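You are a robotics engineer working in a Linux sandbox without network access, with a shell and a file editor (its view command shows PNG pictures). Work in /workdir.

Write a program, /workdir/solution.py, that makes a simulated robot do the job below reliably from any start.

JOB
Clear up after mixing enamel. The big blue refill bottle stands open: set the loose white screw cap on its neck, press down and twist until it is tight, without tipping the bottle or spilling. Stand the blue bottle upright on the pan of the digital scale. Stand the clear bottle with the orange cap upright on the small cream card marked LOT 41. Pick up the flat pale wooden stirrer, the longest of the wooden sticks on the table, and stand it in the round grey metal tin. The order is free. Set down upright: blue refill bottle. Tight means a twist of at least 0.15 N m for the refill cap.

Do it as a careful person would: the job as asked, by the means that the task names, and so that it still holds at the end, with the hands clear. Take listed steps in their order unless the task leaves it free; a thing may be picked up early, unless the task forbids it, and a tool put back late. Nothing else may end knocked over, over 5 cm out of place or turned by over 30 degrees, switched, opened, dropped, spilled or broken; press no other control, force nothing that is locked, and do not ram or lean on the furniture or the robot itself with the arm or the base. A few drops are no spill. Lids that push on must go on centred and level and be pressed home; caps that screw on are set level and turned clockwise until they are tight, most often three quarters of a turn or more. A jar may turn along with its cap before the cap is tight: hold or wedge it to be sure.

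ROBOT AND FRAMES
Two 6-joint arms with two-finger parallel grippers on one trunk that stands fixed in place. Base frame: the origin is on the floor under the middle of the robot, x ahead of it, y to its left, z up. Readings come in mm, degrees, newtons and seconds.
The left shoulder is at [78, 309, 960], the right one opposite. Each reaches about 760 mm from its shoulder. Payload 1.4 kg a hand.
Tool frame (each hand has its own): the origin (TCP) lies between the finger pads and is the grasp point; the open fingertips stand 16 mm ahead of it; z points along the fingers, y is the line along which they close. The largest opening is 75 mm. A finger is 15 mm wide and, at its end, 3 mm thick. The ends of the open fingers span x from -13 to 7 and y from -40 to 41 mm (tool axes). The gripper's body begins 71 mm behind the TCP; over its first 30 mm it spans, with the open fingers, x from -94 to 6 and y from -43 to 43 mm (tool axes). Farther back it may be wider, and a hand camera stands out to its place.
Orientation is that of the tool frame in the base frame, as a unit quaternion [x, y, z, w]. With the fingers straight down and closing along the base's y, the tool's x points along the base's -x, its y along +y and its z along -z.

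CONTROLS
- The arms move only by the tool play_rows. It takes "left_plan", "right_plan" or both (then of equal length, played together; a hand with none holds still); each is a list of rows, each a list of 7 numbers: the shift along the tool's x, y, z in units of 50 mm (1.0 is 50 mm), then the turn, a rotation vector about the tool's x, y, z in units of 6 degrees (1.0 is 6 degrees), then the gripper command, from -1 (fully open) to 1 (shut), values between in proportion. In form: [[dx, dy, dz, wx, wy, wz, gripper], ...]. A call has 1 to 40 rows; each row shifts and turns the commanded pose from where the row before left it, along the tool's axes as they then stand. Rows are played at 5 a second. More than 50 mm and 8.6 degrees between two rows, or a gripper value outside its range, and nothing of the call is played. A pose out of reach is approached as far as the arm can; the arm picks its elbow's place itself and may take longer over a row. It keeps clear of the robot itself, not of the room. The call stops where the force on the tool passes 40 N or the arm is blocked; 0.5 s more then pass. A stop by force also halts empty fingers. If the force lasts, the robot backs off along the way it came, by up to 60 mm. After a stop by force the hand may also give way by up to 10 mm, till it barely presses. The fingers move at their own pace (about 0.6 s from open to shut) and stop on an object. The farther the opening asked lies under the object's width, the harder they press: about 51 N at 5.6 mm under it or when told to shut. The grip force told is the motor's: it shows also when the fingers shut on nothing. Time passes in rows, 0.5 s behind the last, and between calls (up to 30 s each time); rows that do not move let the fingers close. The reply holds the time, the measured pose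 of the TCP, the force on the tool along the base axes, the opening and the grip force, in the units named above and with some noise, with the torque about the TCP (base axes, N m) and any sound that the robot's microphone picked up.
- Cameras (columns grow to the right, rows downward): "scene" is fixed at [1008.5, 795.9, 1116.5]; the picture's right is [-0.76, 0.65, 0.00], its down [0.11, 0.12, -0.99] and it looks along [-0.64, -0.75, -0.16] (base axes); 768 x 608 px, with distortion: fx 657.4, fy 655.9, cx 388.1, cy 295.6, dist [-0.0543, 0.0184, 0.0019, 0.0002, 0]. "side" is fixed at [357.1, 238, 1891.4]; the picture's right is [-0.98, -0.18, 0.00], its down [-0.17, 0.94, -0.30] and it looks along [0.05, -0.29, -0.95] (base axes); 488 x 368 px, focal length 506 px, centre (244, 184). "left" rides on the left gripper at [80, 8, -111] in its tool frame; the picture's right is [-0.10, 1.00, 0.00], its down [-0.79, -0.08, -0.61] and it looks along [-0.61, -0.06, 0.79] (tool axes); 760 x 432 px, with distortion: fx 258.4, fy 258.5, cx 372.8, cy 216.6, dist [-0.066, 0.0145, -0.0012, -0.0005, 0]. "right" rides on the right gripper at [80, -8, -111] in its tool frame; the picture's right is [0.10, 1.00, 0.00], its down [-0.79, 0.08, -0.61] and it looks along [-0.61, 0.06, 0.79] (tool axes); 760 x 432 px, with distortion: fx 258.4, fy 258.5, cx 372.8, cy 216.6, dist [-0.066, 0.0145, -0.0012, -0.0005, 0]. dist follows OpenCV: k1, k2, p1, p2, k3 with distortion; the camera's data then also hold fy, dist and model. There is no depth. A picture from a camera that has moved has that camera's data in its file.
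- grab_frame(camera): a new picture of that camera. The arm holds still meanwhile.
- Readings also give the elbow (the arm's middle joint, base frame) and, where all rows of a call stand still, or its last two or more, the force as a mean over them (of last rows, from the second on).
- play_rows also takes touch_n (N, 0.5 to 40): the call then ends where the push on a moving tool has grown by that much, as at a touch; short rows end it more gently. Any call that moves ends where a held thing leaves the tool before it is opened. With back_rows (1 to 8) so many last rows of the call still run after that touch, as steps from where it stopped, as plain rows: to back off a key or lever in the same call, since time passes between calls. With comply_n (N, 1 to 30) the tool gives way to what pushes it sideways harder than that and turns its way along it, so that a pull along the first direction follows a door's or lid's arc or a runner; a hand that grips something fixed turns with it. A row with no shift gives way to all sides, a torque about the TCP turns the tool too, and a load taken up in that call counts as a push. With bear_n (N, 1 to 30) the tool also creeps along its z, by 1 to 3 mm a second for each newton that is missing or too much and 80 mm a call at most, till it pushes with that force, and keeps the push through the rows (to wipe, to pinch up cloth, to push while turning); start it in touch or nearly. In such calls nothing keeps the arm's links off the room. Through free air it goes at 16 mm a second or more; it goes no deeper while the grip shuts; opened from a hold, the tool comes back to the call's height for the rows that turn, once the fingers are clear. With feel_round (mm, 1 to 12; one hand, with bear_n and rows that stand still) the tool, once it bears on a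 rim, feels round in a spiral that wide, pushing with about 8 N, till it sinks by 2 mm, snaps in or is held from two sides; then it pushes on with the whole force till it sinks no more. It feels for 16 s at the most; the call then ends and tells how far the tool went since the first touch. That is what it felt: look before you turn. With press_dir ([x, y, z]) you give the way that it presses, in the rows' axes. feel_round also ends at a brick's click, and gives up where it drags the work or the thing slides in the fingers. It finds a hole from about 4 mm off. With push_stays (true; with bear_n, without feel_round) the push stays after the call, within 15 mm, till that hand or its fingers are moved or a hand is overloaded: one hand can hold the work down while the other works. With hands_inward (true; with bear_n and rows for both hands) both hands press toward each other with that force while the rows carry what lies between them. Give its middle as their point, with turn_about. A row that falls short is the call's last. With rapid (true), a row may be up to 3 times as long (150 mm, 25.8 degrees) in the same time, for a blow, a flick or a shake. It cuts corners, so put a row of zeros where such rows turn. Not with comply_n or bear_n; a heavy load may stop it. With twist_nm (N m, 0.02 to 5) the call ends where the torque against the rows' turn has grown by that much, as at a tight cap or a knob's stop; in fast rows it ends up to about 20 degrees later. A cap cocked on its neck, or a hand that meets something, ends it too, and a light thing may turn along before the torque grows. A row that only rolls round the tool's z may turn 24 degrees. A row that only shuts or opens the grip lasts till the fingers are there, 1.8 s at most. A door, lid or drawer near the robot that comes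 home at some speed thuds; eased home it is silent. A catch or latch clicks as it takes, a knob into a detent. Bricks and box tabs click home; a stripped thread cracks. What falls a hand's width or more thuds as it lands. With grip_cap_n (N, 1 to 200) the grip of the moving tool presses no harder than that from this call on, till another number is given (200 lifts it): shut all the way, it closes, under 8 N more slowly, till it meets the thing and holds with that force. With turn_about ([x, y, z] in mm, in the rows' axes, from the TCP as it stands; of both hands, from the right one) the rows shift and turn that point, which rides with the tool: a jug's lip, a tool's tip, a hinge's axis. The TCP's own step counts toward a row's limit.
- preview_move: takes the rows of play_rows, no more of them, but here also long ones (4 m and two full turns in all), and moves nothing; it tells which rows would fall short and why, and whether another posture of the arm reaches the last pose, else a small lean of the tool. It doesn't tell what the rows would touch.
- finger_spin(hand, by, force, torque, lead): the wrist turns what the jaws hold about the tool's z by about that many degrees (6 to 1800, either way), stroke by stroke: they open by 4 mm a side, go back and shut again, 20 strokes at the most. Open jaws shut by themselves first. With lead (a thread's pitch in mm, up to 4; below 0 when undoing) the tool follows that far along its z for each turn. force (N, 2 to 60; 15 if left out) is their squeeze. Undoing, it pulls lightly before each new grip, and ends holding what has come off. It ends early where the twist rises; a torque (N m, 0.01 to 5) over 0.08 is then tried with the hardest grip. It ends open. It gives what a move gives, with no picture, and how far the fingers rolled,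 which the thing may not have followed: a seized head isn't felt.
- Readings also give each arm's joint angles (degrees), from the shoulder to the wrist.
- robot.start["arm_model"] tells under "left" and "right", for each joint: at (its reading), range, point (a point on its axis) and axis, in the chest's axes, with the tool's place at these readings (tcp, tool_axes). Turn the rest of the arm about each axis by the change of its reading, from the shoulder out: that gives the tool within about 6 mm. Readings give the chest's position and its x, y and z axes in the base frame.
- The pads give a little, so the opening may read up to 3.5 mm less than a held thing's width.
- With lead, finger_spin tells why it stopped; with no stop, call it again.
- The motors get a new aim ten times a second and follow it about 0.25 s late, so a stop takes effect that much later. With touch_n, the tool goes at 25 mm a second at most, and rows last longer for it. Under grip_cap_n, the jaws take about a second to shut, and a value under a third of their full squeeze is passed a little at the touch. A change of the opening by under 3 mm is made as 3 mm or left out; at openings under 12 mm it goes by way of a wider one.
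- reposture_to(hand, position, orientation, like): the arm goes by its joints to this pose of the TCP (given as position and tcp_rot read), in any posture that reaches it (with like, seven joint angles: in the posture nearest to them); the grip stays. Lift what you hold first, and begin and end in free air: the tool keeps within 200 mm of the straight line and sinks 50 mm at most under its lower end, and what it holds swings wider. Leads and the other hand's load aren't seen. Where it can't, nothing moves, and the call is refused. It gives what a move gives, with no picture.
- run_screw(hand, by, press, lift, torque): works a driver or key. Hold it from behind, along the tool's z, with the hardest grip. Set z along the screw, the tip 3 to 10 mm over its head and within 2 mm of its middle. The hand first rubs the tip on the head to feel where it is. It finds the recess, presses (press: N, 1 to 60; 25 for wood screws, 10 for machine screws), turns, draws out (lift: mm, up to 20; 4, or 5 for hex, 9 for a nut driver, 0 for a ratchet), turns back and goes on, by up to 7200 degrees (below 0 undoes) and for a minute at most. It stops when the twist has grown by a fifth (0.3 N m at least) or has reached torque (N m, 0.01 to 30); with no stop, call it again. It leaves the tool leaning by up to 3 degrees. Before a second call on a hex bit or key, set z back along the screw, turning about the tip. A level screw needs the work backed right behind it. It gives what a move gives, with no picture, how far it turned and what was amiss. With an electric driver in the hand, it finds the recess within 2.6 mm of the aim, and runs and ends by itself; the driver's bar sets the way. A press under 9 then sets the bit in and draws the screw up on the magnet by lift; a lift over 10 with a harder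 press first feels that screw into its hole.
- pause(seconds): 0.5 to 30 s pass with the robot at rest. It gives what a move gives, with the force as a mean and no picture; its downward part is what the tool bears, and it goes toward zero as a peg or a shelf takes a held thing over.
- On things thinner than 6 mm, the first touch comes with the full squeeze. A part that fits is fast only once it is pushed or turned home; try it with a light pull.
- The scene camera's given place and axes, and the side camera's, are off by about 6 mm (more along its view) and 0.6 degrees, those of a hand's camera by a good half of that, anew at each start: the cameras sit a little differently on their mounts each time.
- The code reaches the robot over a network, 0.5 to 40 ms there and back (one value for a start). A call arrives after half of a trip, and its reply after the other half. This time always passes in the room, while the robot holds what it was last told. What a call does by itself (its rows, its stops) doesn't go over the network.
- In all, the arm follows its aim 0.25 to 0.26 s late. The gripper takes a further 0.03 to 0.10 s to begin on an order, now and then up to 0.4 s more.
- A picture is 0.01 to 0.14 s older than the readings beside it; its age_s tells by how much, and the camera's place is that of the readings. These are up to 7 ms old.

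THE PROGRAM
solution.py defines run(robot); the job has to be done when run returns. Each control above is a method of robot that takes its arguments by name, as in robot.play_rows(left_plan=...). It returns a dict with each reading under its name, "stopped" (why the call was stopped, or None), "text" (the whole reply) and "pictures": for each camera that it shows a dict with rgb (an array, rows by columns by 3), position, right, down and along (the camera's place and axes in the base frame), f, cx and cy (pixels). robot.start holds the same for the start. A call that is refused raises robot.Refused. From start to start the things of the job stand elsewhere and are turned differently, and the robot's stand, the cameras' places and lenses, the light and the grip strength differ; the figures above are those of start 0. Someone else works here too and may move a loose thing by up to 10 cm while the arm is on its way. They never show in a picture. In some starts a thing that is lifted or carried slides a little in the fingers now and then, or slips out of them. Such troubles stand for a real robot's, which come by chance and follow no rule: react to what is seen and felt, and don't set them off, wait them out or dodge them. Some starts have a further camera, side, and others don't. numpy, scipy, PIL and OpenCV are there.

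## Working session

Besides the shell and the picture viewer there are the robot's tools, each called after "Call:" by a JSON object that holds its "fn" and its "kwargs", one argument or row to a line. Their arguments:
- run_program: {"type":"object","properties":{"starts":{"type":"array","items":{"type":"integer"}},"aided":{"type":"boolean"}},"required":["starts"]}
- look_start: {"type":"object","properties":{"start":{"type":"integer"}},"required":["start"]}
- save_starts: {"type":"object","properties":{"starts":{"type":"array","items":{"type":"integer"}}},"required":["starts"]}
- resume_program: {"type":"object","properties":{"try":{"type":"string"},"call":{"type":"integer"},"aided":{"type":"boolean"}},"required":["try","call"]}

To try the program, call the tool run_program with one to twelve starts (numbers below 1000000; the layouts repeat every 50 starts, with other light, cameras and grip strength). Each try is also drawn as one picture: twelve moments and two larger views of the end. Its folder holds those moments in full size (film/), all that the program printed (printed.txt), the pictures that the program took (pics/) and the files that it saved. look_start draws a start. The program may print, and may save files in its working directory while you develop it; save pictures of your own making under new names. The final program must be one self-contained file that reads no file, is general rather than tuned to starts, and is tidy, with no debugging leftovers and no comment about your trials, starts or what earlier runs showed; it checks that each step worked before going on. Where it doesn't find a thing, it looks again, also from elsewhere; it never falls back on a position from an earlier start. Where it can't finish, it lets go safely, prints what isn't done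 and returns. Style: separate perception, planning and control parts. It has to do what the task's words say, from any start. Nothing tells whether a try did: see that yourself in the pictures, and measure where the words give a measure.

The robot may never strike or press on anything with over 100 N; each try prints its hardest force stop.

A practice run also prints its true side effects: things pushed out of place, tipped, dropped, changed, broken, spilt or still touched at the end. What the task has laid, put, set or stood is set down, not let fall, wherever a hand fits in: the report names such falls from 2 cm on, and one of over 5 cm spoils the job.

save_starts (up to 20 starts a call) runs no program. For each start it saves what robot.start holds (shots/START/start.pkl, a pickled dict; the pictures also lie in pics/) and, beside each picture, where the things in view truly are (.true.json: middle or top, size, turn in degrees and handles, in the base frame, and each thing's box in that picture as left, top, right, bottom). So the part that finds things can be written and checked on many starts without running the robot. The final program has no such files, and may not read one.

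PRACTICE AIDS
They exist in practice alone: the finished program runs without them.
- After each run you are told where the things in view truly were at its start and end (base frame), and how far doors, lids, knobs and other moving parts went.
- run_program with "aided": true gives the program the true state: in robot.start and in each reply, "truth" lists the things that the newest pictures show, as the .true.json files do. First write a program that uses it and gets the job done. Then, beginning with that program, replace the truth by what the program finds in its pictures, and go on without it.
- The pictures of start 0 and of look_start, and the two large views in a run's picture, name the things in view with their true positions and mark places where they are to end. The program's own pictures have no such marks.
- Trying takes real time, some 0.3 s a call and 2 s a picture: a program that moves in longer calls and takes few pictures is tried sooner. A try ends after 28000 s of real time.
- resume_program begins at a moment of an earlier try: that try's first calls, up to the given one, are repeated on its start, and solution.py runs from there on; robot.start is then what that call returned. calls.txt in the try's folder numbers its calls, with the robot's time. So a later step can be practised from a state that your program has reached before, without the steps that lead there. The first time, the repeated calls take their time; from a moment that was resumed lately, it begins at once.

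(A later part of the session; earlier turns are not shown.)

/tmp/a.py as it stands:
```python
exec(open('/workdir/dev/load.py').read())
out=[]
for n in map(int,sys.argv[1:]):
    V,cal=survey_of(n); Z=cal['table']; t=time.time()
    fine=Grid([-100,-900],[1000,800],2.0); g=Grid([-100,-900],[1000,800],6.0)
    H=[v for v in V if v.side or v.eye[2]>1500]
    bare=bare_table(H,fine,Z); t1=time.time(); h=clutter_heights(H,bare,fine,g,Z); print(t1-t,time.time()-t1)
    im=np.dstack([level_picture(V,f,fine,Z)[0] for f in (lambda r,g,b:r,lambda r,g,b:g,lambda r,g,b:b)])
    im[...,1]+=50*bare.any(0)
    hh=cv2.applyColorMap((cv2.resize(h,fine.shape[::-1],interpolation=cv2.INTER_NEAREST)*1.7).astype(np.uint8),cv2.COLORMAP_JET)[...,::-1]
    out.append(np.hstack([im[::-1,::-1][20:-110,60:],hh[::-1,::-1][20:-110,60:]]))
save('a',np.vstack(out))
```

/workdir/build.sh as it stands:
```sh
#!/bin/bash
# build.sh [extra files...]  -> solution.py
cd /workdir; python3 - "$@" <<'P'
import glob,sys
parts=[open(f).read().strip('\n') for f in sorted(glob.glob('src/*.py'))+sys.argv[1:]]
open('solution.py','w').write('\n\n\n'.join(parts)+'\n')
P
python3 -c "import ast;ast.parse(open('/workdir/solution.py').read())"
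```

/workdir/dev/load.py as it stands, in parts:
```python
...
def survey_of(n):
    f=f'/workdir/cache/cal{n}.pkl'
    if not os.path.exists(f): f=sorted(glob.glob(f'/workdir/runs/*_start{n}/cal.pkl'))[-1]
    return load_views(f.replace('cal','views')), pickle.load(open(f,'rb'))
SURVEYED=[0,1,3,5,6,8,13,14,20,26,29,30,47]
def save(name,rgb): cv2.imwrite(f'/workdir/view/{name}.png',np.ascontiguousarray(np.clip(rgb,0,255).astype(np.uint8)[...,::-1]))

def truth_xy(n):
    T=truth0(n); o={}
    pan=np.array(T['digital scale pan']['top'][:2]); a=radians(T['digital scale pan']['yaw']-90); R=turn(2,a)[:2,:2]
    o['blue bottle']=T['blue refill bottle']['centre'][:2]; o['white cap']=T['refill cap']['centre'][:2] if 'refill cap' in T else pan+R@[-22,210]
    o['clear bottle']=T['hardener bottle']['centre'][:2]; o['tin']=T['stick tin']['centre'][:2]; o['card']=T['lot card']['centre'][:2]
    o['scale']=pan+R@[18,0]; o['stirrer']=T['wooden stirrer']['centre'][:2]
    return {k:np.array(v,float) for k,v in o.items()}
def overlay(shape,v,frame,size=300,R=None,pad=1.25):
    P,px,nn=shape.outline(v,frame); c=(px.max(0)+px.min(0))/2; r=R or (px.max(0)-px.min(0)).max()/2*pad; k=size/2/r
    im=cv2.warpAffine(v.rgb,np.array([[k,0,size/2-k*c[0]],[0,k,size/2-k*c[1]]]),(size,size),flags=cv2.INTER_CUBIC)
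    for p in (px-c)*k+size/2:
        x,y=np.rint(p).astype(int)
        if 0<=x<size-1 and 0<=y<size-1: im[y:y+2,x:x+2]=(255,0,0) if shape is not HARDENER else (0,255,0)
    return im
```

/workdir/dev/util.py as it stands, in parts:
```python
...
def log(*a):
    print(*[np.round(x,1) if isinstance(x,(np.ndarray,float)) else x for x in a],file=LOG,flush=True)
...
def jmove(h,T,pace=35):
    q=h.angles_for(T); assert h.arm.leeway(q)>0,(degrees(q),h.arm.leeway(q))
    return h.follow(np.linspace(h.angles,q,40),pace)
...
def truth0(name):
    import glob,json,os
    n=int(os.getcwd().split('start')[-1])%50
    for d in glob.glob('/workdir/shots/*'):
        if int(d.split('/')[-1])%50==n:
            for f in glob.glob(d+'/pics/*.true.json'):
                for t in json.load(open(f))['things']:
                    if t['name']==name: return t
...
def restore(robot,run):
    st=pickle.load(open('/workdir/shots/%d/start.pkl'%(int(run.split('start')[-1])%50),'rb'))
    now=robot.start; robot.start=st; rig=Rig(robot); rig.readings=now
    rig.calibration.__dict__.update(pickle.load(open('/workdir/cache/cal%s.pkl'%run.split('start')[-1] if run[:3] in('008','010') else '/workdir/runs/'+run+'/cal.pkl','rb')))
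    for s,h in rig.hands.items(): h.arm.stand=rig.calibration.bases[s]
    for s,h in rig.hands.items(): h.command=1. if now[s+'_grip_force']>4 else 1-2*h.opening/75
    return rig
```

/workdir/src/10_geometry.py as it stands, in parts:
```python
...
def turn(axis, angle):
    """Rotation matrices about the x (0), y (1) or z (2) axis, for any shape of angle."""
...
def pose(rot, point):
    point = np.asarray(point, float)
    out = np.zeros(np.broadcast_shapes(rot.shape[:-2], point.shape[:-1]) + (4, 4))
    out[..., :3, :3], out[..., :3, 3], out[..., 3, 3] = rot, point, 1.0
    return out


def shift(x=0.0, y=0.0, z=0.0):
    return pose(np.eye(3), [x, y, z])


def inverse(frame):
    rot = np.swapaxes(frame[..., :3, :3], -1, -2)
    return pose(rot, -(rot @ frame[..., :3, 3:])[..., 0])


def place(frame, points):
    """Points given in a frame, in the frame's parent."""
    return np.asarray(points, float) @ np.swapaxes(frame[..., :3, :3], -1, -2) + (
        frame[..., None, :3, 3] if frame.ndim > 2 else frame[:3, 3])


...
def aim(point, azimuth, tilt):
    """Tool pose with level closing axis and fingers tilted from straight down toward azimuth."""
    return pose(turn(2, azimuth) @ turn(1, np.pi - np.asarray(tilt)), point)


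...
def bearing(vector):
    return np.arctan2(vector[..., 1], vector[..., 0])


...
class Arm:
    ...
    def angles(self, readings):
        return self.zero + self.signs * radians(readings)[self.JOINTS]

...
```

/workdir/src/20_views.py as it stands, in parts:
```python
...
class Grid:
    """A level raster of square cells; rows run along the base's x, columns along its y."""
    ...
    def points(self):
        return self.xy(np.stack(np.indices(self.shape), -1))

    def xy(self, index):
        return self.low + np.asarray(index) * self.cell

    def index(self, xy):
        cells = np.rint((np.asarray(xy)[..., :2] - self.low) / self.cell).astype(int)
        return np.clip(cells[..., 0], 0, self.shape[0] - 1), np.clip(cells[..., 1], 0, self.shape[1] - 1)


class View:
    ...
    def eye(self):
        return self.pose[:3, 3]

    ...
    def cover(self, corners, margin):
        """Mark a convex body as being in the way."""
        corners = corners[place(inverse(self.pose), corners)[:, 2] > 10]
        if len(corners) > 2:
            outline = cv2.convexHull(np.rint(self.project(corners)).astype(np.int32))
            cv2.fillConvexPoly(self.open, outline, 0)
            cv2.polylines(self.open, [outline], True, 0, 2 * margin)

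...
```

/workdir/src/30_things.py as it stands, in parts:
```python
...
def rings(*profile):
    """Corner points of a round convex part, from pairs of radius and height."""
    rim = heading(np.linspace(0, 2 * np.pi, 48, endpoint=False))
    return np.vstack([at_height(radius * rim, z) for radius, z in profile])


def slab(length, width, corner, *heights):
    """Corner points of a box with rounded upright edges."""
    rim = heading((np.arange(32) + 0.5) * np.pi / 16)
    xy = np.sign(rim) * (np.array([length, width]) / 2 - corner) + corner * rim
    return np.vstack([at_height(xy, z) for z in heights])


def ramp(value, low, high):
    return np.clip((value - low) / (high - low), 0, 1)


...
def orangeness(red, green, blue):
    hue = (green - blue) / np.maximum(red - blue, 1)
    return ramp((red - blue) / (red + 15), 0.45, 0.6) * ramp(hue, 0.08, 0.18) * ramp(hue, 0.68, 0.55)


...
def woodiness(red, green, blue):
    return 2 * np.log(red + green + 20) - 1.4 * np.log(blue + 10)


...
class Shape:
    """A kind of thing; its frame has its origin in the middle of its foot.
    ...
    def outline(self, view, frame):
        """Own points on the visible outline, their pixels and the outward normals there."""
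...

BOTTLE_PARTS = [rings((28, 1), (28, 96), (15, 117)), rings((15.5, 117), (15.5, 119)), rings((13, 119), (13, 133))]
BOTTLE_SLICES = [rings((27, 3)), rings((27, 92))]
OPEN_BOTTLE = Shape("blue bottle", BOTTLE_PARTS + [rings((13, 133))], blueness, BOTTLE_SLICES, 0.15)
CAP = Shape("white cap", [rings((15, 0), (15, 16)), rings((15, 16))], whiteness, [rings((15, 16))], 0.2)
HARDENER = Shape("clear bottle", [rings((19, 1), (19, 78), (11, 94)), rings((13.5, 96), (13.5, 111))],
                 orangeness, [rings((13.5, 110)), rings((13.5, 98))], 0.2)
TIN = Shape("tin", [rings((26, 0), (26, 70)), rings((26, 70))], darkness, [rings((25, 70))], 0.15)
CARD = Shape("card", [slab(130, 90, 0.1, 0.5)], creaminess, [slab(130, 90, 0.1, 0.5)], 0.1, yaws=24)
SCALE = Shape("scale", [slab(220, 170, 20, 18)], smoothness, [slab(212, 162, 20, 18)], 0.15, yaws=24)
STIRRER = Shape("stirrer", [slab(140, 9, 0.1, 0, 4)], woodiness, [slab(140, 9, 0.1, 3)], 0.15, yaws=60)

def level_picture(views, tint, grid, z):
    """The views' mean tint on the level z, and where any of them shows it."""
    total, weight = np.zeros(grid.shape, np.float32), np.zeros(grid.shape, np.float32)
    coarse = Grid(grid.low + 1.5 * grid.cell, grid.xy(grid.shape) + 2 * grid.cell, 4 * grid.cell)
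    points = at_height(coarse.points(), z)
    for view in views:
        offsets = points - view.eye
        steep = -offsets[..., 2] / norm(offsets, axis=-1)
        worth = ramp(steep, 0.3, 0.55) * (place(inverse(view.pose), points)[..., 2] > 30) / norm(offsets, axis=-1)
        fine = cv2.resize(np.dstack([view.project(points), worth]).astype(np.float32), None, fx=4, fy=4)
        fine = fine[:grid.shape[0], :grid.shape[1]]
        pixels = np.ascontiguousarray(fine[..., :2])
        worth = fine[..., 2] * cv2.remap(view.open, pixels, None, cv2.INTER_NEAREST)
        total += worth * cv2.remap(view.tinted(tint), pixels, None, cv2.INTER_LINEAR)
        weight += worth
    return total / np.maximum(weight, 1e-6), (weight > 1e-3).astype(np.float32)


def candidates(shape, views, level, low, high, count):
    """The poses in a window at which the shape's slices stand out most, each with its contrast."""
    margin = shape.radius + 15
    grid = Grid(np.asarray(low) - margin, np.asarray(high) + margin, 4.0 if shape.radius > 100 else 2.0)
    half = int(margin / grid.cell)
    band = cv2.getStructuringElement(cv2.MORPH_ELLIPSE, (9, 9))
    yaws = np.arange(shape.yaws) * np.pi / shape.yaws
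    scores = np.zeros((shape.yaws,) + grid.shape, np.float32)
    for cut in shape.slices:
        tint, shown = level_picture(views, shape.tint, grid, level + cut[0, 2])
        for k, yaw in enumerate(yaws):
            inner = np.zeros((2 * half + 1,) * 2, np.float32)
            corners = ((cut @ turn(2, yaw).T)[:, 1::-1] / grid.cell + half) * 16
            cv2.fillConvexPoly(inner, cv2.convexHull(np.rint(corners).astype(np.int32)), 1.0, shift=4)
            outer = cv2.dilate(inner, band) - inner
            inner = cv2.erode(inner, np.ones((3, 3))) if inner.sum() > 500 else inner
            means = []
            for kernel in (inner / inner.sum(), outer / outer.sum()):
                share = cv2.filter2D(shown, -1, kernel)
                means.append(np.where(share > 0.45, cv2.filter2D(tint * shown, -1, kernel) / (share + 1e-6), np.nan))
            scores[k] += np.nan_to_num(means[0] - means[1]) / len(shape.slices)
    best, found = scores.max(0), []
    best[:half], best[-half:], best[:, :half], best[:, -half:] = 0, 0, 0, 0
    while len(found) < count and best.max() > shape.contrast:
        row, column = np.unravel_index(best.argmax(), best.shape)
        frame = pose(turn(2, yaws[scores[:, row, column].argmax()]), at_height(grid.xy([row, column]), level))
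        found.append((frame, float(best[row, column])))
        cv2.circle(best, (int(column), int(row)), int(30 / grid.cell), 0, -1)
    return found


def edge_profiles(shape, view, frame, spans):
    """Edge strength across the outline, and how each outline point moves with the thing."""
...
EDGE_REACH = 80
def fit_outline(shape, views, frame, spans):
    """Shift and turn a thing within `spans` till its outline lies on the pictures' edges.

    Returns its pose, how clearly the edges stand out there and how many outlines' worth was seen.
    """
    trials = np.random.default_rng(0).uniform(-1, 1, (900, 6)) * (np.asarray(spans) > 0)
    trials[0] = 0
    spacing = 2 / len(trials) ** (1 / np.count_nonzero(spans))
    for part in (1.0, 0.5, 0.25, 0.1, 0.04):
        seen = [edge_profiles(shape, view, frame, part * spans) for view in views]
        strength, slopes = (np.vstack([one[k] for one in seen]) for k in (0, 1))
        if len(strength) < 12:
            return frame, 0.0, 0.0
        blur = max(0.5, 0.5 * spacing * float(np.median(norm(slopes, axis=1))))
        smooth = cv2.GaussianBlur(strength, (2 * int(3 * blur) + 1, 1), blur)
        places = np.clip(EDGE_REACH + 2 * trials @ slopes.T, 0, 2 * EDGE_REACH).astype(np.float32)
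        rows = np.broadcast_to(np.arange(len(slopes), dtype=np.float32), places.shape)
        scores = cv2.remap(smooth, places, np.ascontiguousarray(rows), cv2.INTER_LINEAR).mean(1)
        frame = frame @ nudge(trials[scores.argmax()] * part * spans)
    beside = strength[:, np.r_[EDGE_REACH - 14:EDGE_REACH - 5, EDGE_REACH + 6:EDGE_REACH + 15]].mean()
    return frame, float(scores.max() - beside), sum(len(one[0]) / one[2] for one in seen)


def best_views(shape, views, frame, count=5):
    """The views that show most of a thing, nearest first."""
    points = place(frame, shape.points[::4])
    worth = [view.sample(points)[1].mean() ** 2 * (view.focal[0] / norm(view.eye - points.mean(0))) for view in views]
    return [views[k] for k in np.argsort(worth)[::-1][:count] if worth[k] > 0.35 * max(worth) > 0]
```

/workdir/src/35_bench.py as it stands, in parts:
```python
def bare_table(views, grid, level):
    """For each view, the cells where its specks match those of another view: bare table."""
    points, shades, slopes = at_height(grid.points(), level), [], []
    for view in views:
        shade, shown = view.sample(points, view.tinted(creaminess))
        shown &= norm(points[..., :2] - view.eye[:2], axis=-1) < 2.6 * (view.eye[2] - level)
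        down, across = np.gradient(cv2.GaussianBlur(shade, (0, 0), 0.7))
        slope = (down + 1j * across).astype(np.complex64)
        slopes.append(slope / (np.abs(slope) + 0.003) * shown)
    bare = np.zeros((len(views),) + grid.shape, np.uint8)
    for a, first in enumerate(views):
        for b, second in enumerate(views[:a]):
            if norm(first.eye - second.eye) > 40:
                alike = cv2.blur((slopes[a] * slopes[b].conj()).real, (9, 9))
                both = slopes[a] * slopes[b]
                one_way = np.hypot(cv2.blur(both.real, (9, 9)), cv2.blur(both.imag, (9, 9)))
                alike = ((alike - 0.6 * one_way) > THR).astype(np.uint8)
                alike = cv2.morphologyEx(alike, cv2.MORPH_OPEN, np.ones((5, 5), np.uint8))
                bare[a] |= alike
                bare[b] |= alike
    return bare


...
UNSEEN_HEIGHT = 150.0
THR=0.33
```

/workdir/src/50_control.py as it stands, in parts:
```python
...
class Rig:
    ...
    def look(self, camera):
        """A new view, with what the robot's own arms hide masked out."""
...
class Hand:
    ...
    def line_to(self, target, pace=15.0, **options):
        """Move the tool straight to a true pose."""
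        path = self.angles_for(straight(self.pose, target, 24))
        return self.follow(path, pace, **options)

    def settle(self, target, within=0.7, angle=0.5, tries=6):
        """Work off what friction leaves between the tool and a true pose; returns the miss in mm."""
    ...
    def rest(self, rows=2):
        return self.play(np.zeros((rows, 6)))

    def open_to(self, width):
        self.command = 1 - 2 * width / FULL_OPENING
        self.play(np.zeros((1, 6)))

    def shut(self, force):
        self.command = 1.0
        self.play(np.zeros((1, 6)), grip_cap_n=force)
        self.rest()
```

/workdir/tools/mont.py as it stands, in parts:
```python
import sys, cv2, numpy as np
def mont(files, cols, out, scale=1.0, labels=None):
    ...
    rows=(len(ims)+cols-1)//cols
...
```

View /workdir/view/a.png

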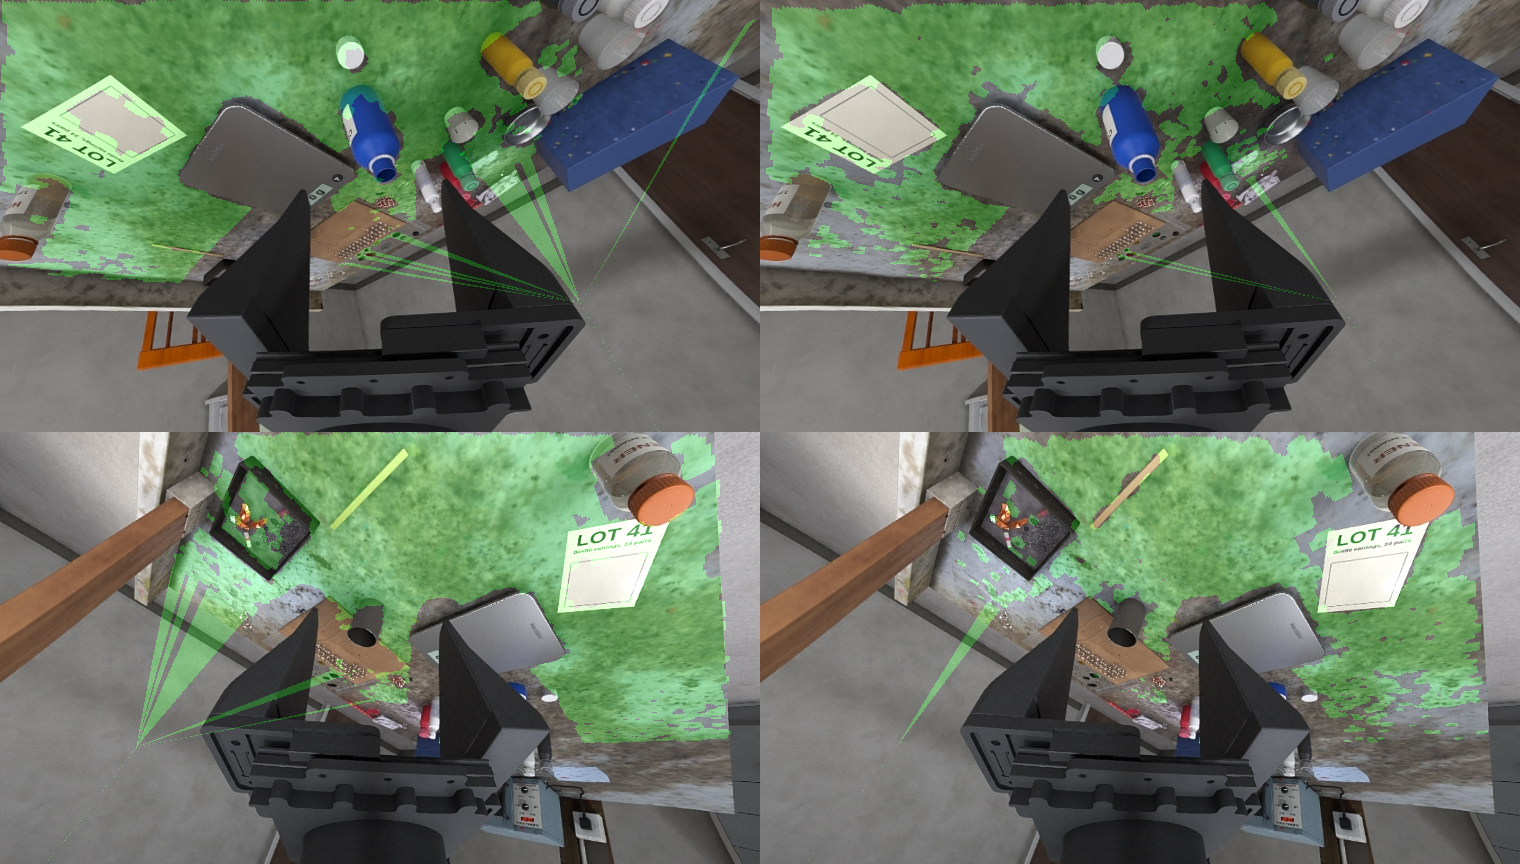

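```bash
cd /workdir; python3 - <<'E'
s=open('/workdir/src/35_bench.py').read()
s=s.replace("THR=0.33","THR=0.42").replace("    return bare\n","""    disc = cv2.getStructuringElement(cv2.MORPH_ELLIPSE, (11, 11))
    return np.array([cv2.erode(cv2.dilate(seen, np.ones((3, 3))), disc, borderValue=0) for seen in bare])
""")
open('/workdir/src/35_bench.py','w').write(s)
E
python3 /tmp/a.py 13 8 1
```

```text
1.5643222332000732 0.8874366283416748
1.671722650527954 0.9576780796051025
1.5957190990447998 0.973926305770874
```

View /workdir/view/a.png

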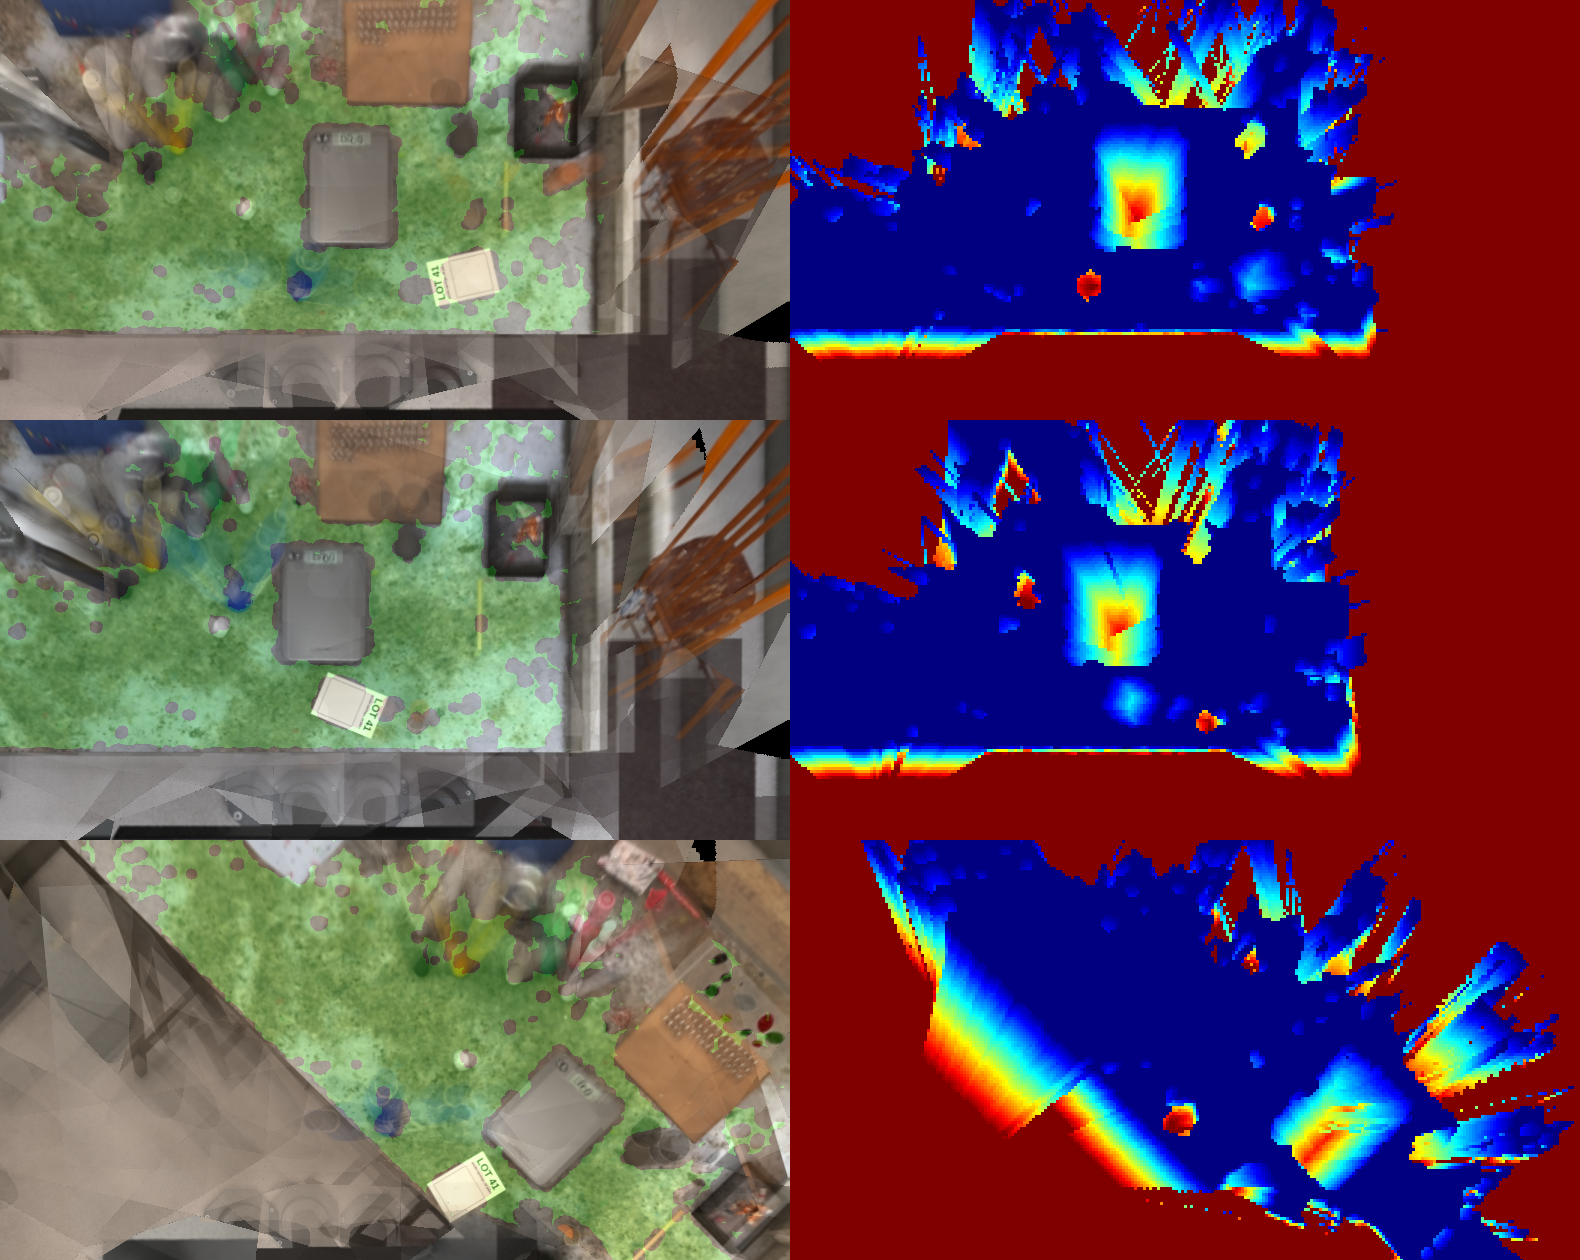

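```bash
cd /workdir; python3 - <<'E'
s=open('/workdir/src/30_things.py').read()
s=s.replace('''def candidates(shape, views, level, low, high, count):
    """The poses in a window at which the shape's slices stand out most, each with its contrast."""
    margin = shape.radius + 15
    grid = Grid(np.asarray(low) - margin, np.asarray(high) + margin, 4.0 if shape.radius > 100 else 2.0)
''','''def candidates(shape, views, level, region, count):
    """The poses in a convex region at which the shape's slices stand out most, with their contrast."""
    margin = shape.radius + 15
    grid = Grid(region.min(0) - margin, region.max(0) + margin, np.clip(shape.radius / 25, 2.0, 4.0))
''')
s=s.replace('''            corners = ((cut @ turn(2, yaw).T)[:, 1::-1] / grid.cell + half) * 16
            cv2.fillConvexPoly(inner, cv2.convexHull(np.rint(corners).astype(np.int32)), 1.0, shift=4)
''','')
s=s.replace('''            inner = np.zeros((2 * half + 1,) * 2, np.float32)
''','''            inner = patch.filled(cut @ turn(2, yaw).T)
''')
s=s.replace("    half = int(margin / grid.cell)\n","    half = int(margin / grid.cell)\n    patch = Grid([-half * grid.cell] * 2, [(half + 0.5) * grid.cell] * 2, grid.cell)\n")
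s=s.replace('''    best, found = scores.max(0), []
    best[:half], best[-half:], best[:, :half], best[:, -half:] = 0, 0, 0, 0
''','''    best, found = scores.max(0) * grid.filled(region), []
''')
s=s.replace("int(30 / grid.cell), 0, -1)","int(max(30, shape.radius / 2) / grid.cell), 0, -1)")
s=s.replace('''    return 2 * np.log(red + green + 20) - 1.4 * np.log(blue + 10)
''','''    hue = (green - blue) / np.maximum(red - blue, 1)
    return ramp((red - blue) / (red + 15), 0.15, 0.4) * ramp(hue, 0.35, 0.5) * np.log(np.maximum(red + green, 80) / 80)
''')
s+='''

def find(shape, views, level, region, count=8):
    """The pose of the thing that stands or lies in this region, or None."""
    spans = np.array([7, 7, 0, 0, 0, radians(6) * (shape.yaws > 1)])
    fits = []
    for frame, contrast in candidates(shape, views, level, region, count):
        frame, clarity, seen = fit_outline(shape, best_views(shape, views, frame), frame, spans)
        fits.append((clarity, seen, contrast, frame))
    return fits
'''
open('/workdir/src/30_things.py','w').write(s)
s=open('/workdir/src/20_views.py').read()
s=s.replace('''    def index(self, xy):''','''    def filled(self, corners):
        """Ones on the cells within the convex hull of these points."""
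        cells = np.rint((corners[:, 1::-1] - self.low[::-1]) / self.cell * 16).astype(np.int32)
        return cv2.fillConvexPoly(np.zeros(self.shape, np.float32), cv2.convexHull(cells), 1.0, shift=4)

    def index(self, xy):''')
open('/workdir/src/20_views.py','w').write(s)
s=open('/workdir/src/35_bench.py').read()
s+='''

def table_outline(bare, grid):
    """The corners of the convex table top, as far as it was seen."""
    seen = cv2.morphologyEx(bare.max(0), cv2.MORPH_CLOSE, np.ones((15, 15), np.uint8))
    _, labels, stats, _ = cv2.connectedComponentsWithStats(seen)
    cells = np.argwhere(labels == 1 + stats[1:, cv2.CC_STAT_AREA].argmax()).astype(np.int32)
    return grid.xy(cv2.convexHull(cells)[:, 0])
'''
open('/workdir/src/35_bench.py','w').write(s)
E
cat > dev/det0.py <<'E'
exec(open('/workdir/dev/load.py').read())
for n in map(int,sys.argv[1:]) if sys.argv[1:] else SURVEYED:
    V,cal=survey_of(n); T=truth_xy(n); Z=cal['table']; res={}
    fine=Grid([-100,-900],[1000,800],2.0); top=table_outline(bare_table([v for v in V if v.side],fine,Z),fine)
    line=[]; t=time.time()
    for sh in (OPEN_BOTTLE,CAP,HARDENER,TIN,CARD,SCALE,STIRRER):
        F=find(sh,V,Z,top); good=[(k,f) for k,f in enumerate(F) if norm(f[3][:2,3]-T[sh.name])<16]; bad=[f for f in F if norm(f[3][:2,3]-T[sh.name])>=16]
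        k,g=max(good,key=lambda a:a[1][0]) if good else (-1,(0,0,0,None)); b=max(bad,key=lambda a:a[0]) if bad else (0,0,0)
        line.append(f'{sh.name[:4]} #{k} {g[0]*100:.0f}/{g[2]*100:.0f} v {b[0]*100:.0f}/{b[2]*100:.0f}'.ljust(22)); res[sh.name]=g[3]
    print(str(n).rjust(2),'|'.join(line),f'{time.time()-t:.0f}s',flush=True)
    pickle.dump(res|{'top':top},open(f'/workdir/cache/found{n}.pkl','wb'))
E
export OMP_NUM_THREADS=1; (python3 dev/det0.py 0 1 3 5 6 8 13 > /tmp/g1 & python3 dev/det0.py 14 20 26 29 30 47 > /tmp/g2; wait); cat /tmp/g1 /tmp/g2
```

```text
 0 blue #0 28/50 v 0/0   |whit #0 47/67 v 18/32 |clea #0 27/67 v 0/0   |tin #0 39/93 v 8/24   |card #1 54/58 v 29/35 |scal #0 34/74 v 9/27  |stir #0 20/64 v 20/48  6s
 1 blue #0 28/46 v 2/16  |whit #0 49/77 v 23/33 |clea #0 26/68 v 3/22  |tin #0 42/101 v 10/51 |card #0 51/76 v 20/32 |scal #0 42/72 v 18/35 |stir #0 29/85 v 23/61  8s
 3 blue #0 27/47 v 0/0   |whit #0 32/67 v 22/44 |clea #0 27/68 v 0/0   |tin #0 31/97 v 13/34  |card #1 53/57 v 29/37 |scal #0 36/73 v 15/35 |stir #0 28/81 v 21/58  7s
 5 blue #0 27/51 v 4/21  |whit #0 48/75 v 20/39 |clea #0 25/69 v 0/0   |tin #0 35/97 v 15/34  |card #1 47/50 v 18/42 |scal #0 40/70 v 14/34 |stir #0 26/51 v 21/37  7s
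 6 blue #0 28/56 v 6/19  |whit #0 39/53 v 21/37 |clea #0 35/63 v 0/0   |tin #0 44/101 v 18/29 |card #1 51/51 v 30/32 |scal #0 37/73 v 15/40 |stir #0 27/74 v 21/55  6s
 8 blue #0 31/49 v 4/22  |whit #0 50/76 v 21/41 |clea #0 30/63 v 7/30  |tin #0 46/100 v 7/25  |card #1 52/59 v 29/34 |scal #0 39/74 v 14/28 |stir #0 31/59 v 22/44  7s
13 blue #0 28/48 v 5/17  |whit #0 51/75 v 22/39 |clea #0 28/67 v 3/23  |tin #0 40/81 v 6/36   |card #1 47/43 v 24/34 |scal #0 40/74 v 14/36 |stir #0 21/66 v 18/46  8s
14 blue #0 27/52 v 3/15  |whit #0 48/76 v 21/39 |clea #0 29/74 v 0/0   |tin #0 36/88 v 6/26   |card #0 53/57 v 22/33 |scal #0 44/71 v 18/34 |stir #0 22/61 v 18/43  7s
20 blue #0 26/44 v 0/0   |whit #0 46/70 v 19/42 |clea #0 32/67 v 0/0   |tin #0 37/99 v 15/41  |card #1 42/63 v 24/51 |scal #0 41/70 v 14/36 |stir #0 24/63 v 18/42  7s
26 blue #0 27/50 v 5/20  |whit #0 49/75 v 22/39 |clea #0 26/68 v 0/0   |tin #0 33/95 v 15/33  |card #1 49/51 v 23/40 |scal #0 38/70 v 14/33 |stir #0 24/73 v 20/52  7s
29 blue #0 31/50 v 0/0   |whit #0 50/70 v 23/42 |clea #0 39/77 v 0/0   |tin #0 44/96 v 14/85  |card #1 48/59 v 25/68 |scal #0 50/69 v 19/33 |stir #0 26/86 v 21/55  7s
30 blue #0 28/56 v 4/17  |whit #0 48/62 v 19/39 |clea #0 28/77 v 0/0   |tin #0 40/97 v 19/27  |card #1 53/47 v 22/35 |scal #0 38/74 v 17/38 |stir #0 30/80 v 25/56  7s
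47 blue #0 28/50 v 6/17  |whit #0 49/66 v 19/35 |clea #0 31/63 v 0/0   |tin #0 40/81 v 8/24   |card #1 47/50 v 25/33 |scal #0 36/73 v 12/25 |stir #0 29/68 v 22/48  6s
```

```bash
cd /workdir; cat > /tmp/a.py <<'E'
exec(open('/workdir/dev/load.py').read())
rows=[]
for sh,ns in ((OPEN_BOTTLE,(0,3,13,47)),(HARDENER,(3,6,14,47)),(SCALE,(0,6)),(TIN,(13,))):
    for n in ns:
        V,cal=survey_of(n); F=pickle.load(open(f'/workdir/cache/found{n}.pkl','rb'))
        rows.append(overlay(sh,best_views(sh,V,F[sh.name])[0],F[sh.name],380,pad=1.1))
rows.append(overlay(STIRRER,best_views(STIRRER,V,F['stirrer'])[0],F['stirrer'],380,pad=1.1))
save('a',np.vstack([np.hstack(rows[k:k+4]) for k in (0,4,8)]))
E
python3 /tmp/a.py
```

```text
(no output)
```

View /workdir/view/a.png

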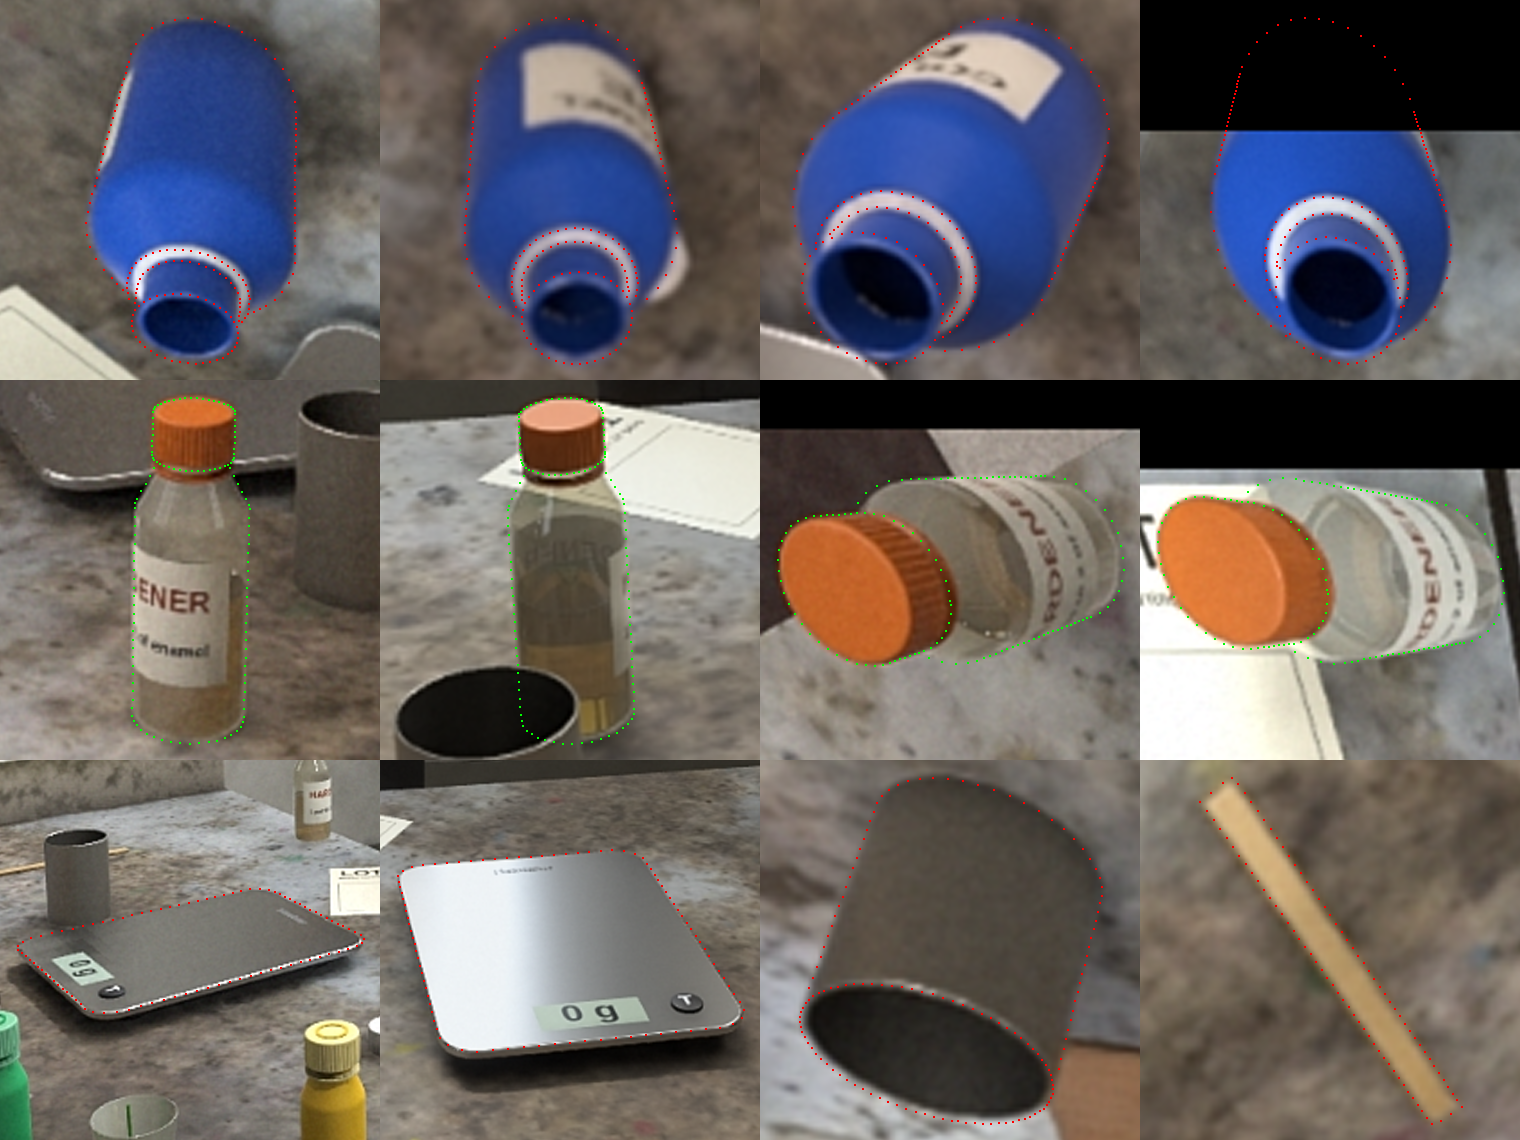

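```bash
cd /workdir; cat > /tmp/a.py <<'E'
exec(open('/workdir/dev/load.py').read())
np.set_printoptions(precision=2)
models={
'blue bottle':(lambda p:[rings((p[0]-p[7],0),(p[0],p[7]),(p[0],p[1]),(p[2]-1,p[3])),rings((p[2],p[3]),(p[2],p[4])),rings((p[5],p[4]),(p[5],p[6])),rings((p[8],p[6]))],[28,96,15.5,116,118,12.5,133,1,11.5]),
'clear bottle':(lambda p:[rings((p[0],1),(p[0],p[1]),(11,93)),rings((p[2],p[3]),(p[2],p[4]))],[19,78,13.5,94,111]),
'white cap':(lambda p:[rings((p[0],p[2]),(p[0],p[1])),rings((p[3],p[1]))],[15,16,0,15]),
'tin':(lambda p:[rings((p[0],0),(p[0],p[1])),rings((p[2],p[1]))],[26,70,25]),
'stirrer':(lambda p:[slab(p[0],p[1],.1,p[2],p[3])],[140,9,1,3]),
'scale':(lambda p:[slab(p[0],p[1],p[2],p[3])],[220,170,20,18]),
'card':(lambda p:[slab(p[0],p[1],.1,p[2])],[130,90,.5])}
D=[]
for n in (0,3,5,8,13,14,20,47):
    V,cal=survey_of(n); D.append(([v for v in V if v.side],pickle.load(open(f'/workdir/cache/found{n}.pkl','rb'))))
for name in sys.argv[1:]:
    name=name.replace('_',' '); mk,p=models[name]; p=np.array(p,float); sh=lambda p:Shape(name,mk(p),None,None,0)
    data=[[best_views(sh(p),V,F[name],3),F[name]] for V,F in D]
    def score(p):
        s=sh(p); return np.mean(np.concatenate([edge_profiles(s,v,f,np.zeros(6))[0][:,80] for vs,f in data for v in vs]))
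    for step in (1,.5,.25):
        for k in range(len(p)):
            c=[p+np.eye(len(p))[k]*d*step for d in (-2,-1,0,1,2)]; p=c[int(np.argmax([score(x) for x in c]))]
        for d in data: d[1]=fit_outline(sh(p),d[0],d[1],np.array([2,2,0,0,0,0.01*(name in('stirrer','scale','card'))]))[0]
    print(name,p,score(p),flush=True)
E
export OMP_NUM_THREADS=1; (python3 /tmp/a.py blue_bottle card > /tmp/g1 & python3 /tmp/a.py clear_bottle white_cap tin stirrer scale > /tmp/g2; wait); cat /tmp/g1 /tmp/g2
```

```text
blue bottle [ 28.    94.5   15.   115.5  117.    11.5  133.     4.5   10.25] 0.686545
card [130.5  90.5   0.5] 0.72885627
clear bottle [ 19.    74.5   13.25  92.   110.5 ] 0.54529715
white cap [15.   15.75  1.   15.  ] 0.7171071
tin [25.5  70.   24.25] 0.6679761
stirrer [138.25   8.     3.25   4.  ] 0.65403986
scale [219.75 169.    21.    17.  ] 0.5705329
```

```bash
cd /workdir; python3 - <<'E'
s=open('/workdir/src/30_things.py').read()
a=s.index('BOTTLE_PARTS ='); b=s.index('def level_picture')
s=s[:a]+'''BOTTLE_PARTS = [rings((24, 0), (28, 4.5), (28, 94.5), (14, 115.5)), rings((15, 115.5), (15, 117))]
BOTTLE_SLICES = [rings((26, 3)), rings((27, 92))]
OPEN_BOTTLE = Shape("blue bottle", BOTTLE_PARTS + [rings((11.7, 117), (11.7, 133)), rings((10.3, 133))],
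                    blueness, BOTTLE_SLICES, 0.25)
BOTTLE = Shape("blue bottle", BOTTLE_PARTS + [rings((15, 120), (15, 136))], blueness, BOTTLE_SLICES, 0.25)
CAP = Shape("white cap", [rings((15, 0.5), (15, 16)), rings((15, 16))], whiteness, [rings((15, 16))], 0.25)
HARDENER = Shape("clear bottle", [rings((19, 1), (19, 74.5), (11, 92)), rings((13.3, 92.5), (13.3, 110.7))],
                 orangeness, [rings((13.5, 110)), rings((13.5, 98))], 0.3)
TIN = Shape("tin", [rings((25.7, 0), (25.7, 70)), rings((24.4, 70))], darkness, [rings((25, 70))], 0.3)
CARD = Shape("card", [slab(130, 90, 0.1, 0.5)], creaminess, [slab(130, 90, 0.1, 0.5)], 0.15, yaws=24)
SCALE = Shape("scale", [slab(220, 169, 21, 17.5)], smoothness, [slab(212, 162, 20, 18)], 0.3, yaws=24)
STIRRER = Shape("stirrer", [slab(139, 8.2, 0.1, 2.5, 3.5)], woodiness, [slab(140, 9, 0.1, 3)], 0.25, yaws=60)


'''+s[b:]
s=s.replace('''    beside = strength[:, np.r_[EDGE_REACH - 14:EDGE_REACH - 5, EDGE_REACH + 6:EDGE_REACH + 15]].mean()
''','''    beside = np.median(strength[:, EDGE_REACH - 30:EDGE_REACH + 31].mean(0))
''')
open('/workdir/src/30_things.py','w').write(s)
E
cat >> dev/util.py <<'E'
def near(xy,r=130): return np.asarray(xy)[:2]+rings((r,0))[:,:2]
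def see(rig,shape,views,xy):
    F=find(shape,views,rig.calibration.table,near(xy),3); f=max(F,key=lambda a:a[0]*a[2]); log('see',shape.name,f[3][:3,3],np.round(f[:3],2).tolist()); return f[3]
def upright(frame):
    z=frame[:3,2]; return degrees(np.arccos(z[2]))
def dump(name,shape,view,frame,size=400):
    P,px,nn=shape.outline(view,frame); c=(px.max(0)+px.min(0))/2; r=(px.max(0)-px.min(0)).max()/2*1.3; k=size/2/r
    im=cv2.warpAffine(view.rgb,np.array([[k,0,size/2-k*c[0]],[0,k,size/2-k*c[1]]]),(size,size),flags=cv2.INTER_CUBIC)
    for p in (px-c)*k+size/2:
        x,y=np.rint(p).astype(int)
        if 0<=x<size-1 and 0<=y<size-1: im[y:y+2,x:x+2]=(255,0,0)
    cv2.imwrite(name+'.png',im[...,::-1])
def show(tag,h):
    r=h.rig.readings; s=h.side
    log(tag,r['time'],h.pose[:3,3],'z',degrees(h.pose[:2,2]),'roll',degrees(h.angles[5]),'F',np.array(r.get(s+'_mean force',r[s+'_wrist_force'])),'M',r[s+'_ft_torque'],'w',r[s+'_gripper_width'],r[s+'_grip_force'],r['stopped'] or '',*[ (k,v) for k,v in r.items() if not k.startswith(('left','right','chest')) and k not in('text','time','stopped','truth','pictures','arm_model')])
def tr(rig,cam='left'):
    T={t['name']:t for t in rig.robot.grab_frame(camera=cam)['truth']}
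    log('   true',*[f"{k[-6:]} {T[k]['centre']} yaw {T[k]['yaw']} tilt {T[k]['tilt']}" for k in('refill cap','blue refill bottle') if k in T])
E
cat > dev/e3.py <<'E'
def run(robot):
    rig=restore(robot,'008_start5')
    h=rig.hands['left']; Z=rig.calibration.table
    cap=np.array(truth0('refill cap')['centre']); bot=np.array(truth0('blue refill bottle')['centre'])
    az=bearing(cap[:2]-h.arm.base[:2])
    G=aim([cap[0],cap[1],Z+16],az,0)
    jmove(h,aim([cap[0],cap[1],Z+200],az,radians(15))); h.open_to(55); h.line_to(shift(z=40)@G); h.rest()
    v=rig.look('left'); C=see(rig,CAP,[v],cap); G=aim([*C[:2,3],Z+16],az,0)
    h.line_to(shift(z=10)@G); h.settle(shift(z=8)@G); v=rig.look('left'); C=see(rig,CAP,[v],cap); G=aim([*C[:2,3],Z+16],az,0)
    log(fit_outline(CAP,[v],C,np.array([2,2,3,0,0,0]))[0][:3,3],Z)
    for i in range(9):
        h.line_to(pose(G[:3,:3],[*G[:2,3],h.pose[2,3]-2])); show('down',h)
    h.shut(20); show('shut',h)
    h.line_to(aim([cap[0],cap[1],Z+170],az,radians(5))); show('up',h); tr(rig)
    az=bearing(bot[:2]-h.arm.base[:2]); N=aim([bot[0],bot[1],Z+133+14],az,0)
    h.line_to(shift(z=25)@N); h.rest()
    v=rig.look('left'); v.open[:]=255
    H,e,w=fit_outline(CAP,[v],h.pose@pose(turn(0,np.pi),[0,0,14]),np.array([4,2,4,.1,.03,0])); held=inverse(h.pose)@H; log('held',held[:3,3],degrees(held[:2,2]),e,w); dump('o_held',CAP,v,H)
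    v=rig.look('left'); v.cover(place(H,CAP.points),3); B=see(rig,OPEN_BOTTLE,[v],bot); dump('o_bot',OPEN_BOTTLE,v,B)
    log(fit_outline(OPEN_BOTTLE,[v],B,np.array([2,2,3,0,0,0]))[0][:3,3],Z)
    N=aim([0,0,0],az,0); N=shift(*(place(B,[0,0,133])-place(N,held[:3,3])))@N
    h.settle(shift(z=6)@N); show('above',h); tr(rig)
    v=rig.look('left'); v.cover(place(h.pose@held,CAP.points),3); B=see(rig,OPEN_BOTTLE,[v],bot); dump('o_bot2',OPEN_BOTTLE,v,B)
    N=aim([0,0,0],az,0); N=shift(*(place(B,[0,0,133])-place(N,held[:3,3])))@N; log(N[:3,3])
    for i in range(14):
        h.line_to(pose(N[:3,:3],[*N[:2,3],h.pose[2,3]-2])); show('down',h)
        if i%4==1: tr(rig)
E
./build.sh dev/util.py dev/e3.py
```

```text
(no output)
```

Call:
{"fn": "resume_program", "kwargs": {
  "try": "008_start5",
  "call": 46,
  "aided": true
}}

```text
start 5: the program ran to its end; ended at 105 s after 53 calls; force stops 0; side effects: refill blue/cap is still touched; picture: runs/011_start5/film.png
truly, at the start (base frame, mm): blue refill bottle middle [389.0, 115.0, 826.0], turned -7.0 degrees; digital scale pan top [512.0, -20.0, 778.0], turned 90.0 degrees; hardener bottle middle [320.0, -344.0, 814.0], turned 28.0 degrees; lot card middle [403.0, -207.0, 760.0], turned -13.0 degrees; wooden stirrer middle [520.0, -330.0, 762.0], turned 90.0 degrees; stick tin middle [539.0, -212.0, 795.0], turned 121.0 degrees; bottle cap middle [320.0, -344.0, 864.0], turned 28.0 degrees; bottle cap middle [565.0, 380.0, 852.0], turned 90.0 degrees; refill cap middle [490.0, 190.0, 768.0], turned 90.0 degrees; black enamel bottle middle [565.0, 380.0, 808.0], turned 90.0 degrees; bottle cap middle [620.0, 325.0, 852.0], turned 90.0 degrees; yellow enamel bottle middle [620.0, 325.0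, 808.0], turned 90.0 degrees; bottle cap middle [625.0, 435.0, 852.0], turned 90.0 degrees; digital scale middle [530.0, -20.0, 769.0], turned 90.0 degrees; white enamel bottle middle [625.0, 435.0, 808.0], turned 90.0 degrees; cigarette butt middle [625.0, -390.0, 767.0], turned -20.0 degrees
truly, at the end (base frame, mm): blue refill bottle middle [386.0, 114.0, 827.0], turned -7.0 degrees; digital scale pan top [512.0, -20.0, 778.0], turned 90.0 degrees; hardener bottle middle [320.0, -344.0, 814.0], turned 28.0 degrees; lot card middle [403.0, -207.0, 760.0], turned -13.0 degrees; wooden stirrer middle [520.0, -330.0, 762.0], turned 90.0 degrees; stick tin middle [539.0, -212.0, 795.0], turned 121.0 degrees; refill cap middle [386.0, 114.0, 892.0], turned 75.0 degrees; bottle cap middle [320.0, -344.0, 864.0], turned 28.0 degrees; digital scale middle [530.0, -20.0, 769.0], turned 90.0 degrees; digital scale tare button middle [616.0, 35.0, 779.0], slid to -0.0 (shut 0.0, open 2.0); bottle cap middle [620.0, 325.0, 852.0], turned 90.0 degrees; bottle cap middle [565.0, 380.0, 852.0], turned 90.0 degrees; yellow enamel bottle middle [620.0, 325.0, 808.0], turned 90.0 degrees; black enamel bottle middle [565.0, 380.0, 808.0], turned 90.0 degrees; used mixing cup middle [687.0, 239.0, 780.0], turned 90.0 degrees; spray button middle [734.0, 137.0, 861.0], slid to -0.0 (shut 0.0, open 5.0)
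truly, parts that move: spray button slides from 0 (shut) to 5 (open) mm: -0 at the start, -0 to -0 on the way, -0 at the end; digital scale tare button slides from 0 (shut) to 2 (open) mm: -0 at the start, -0 to -0 on the way, -0 at the end
```

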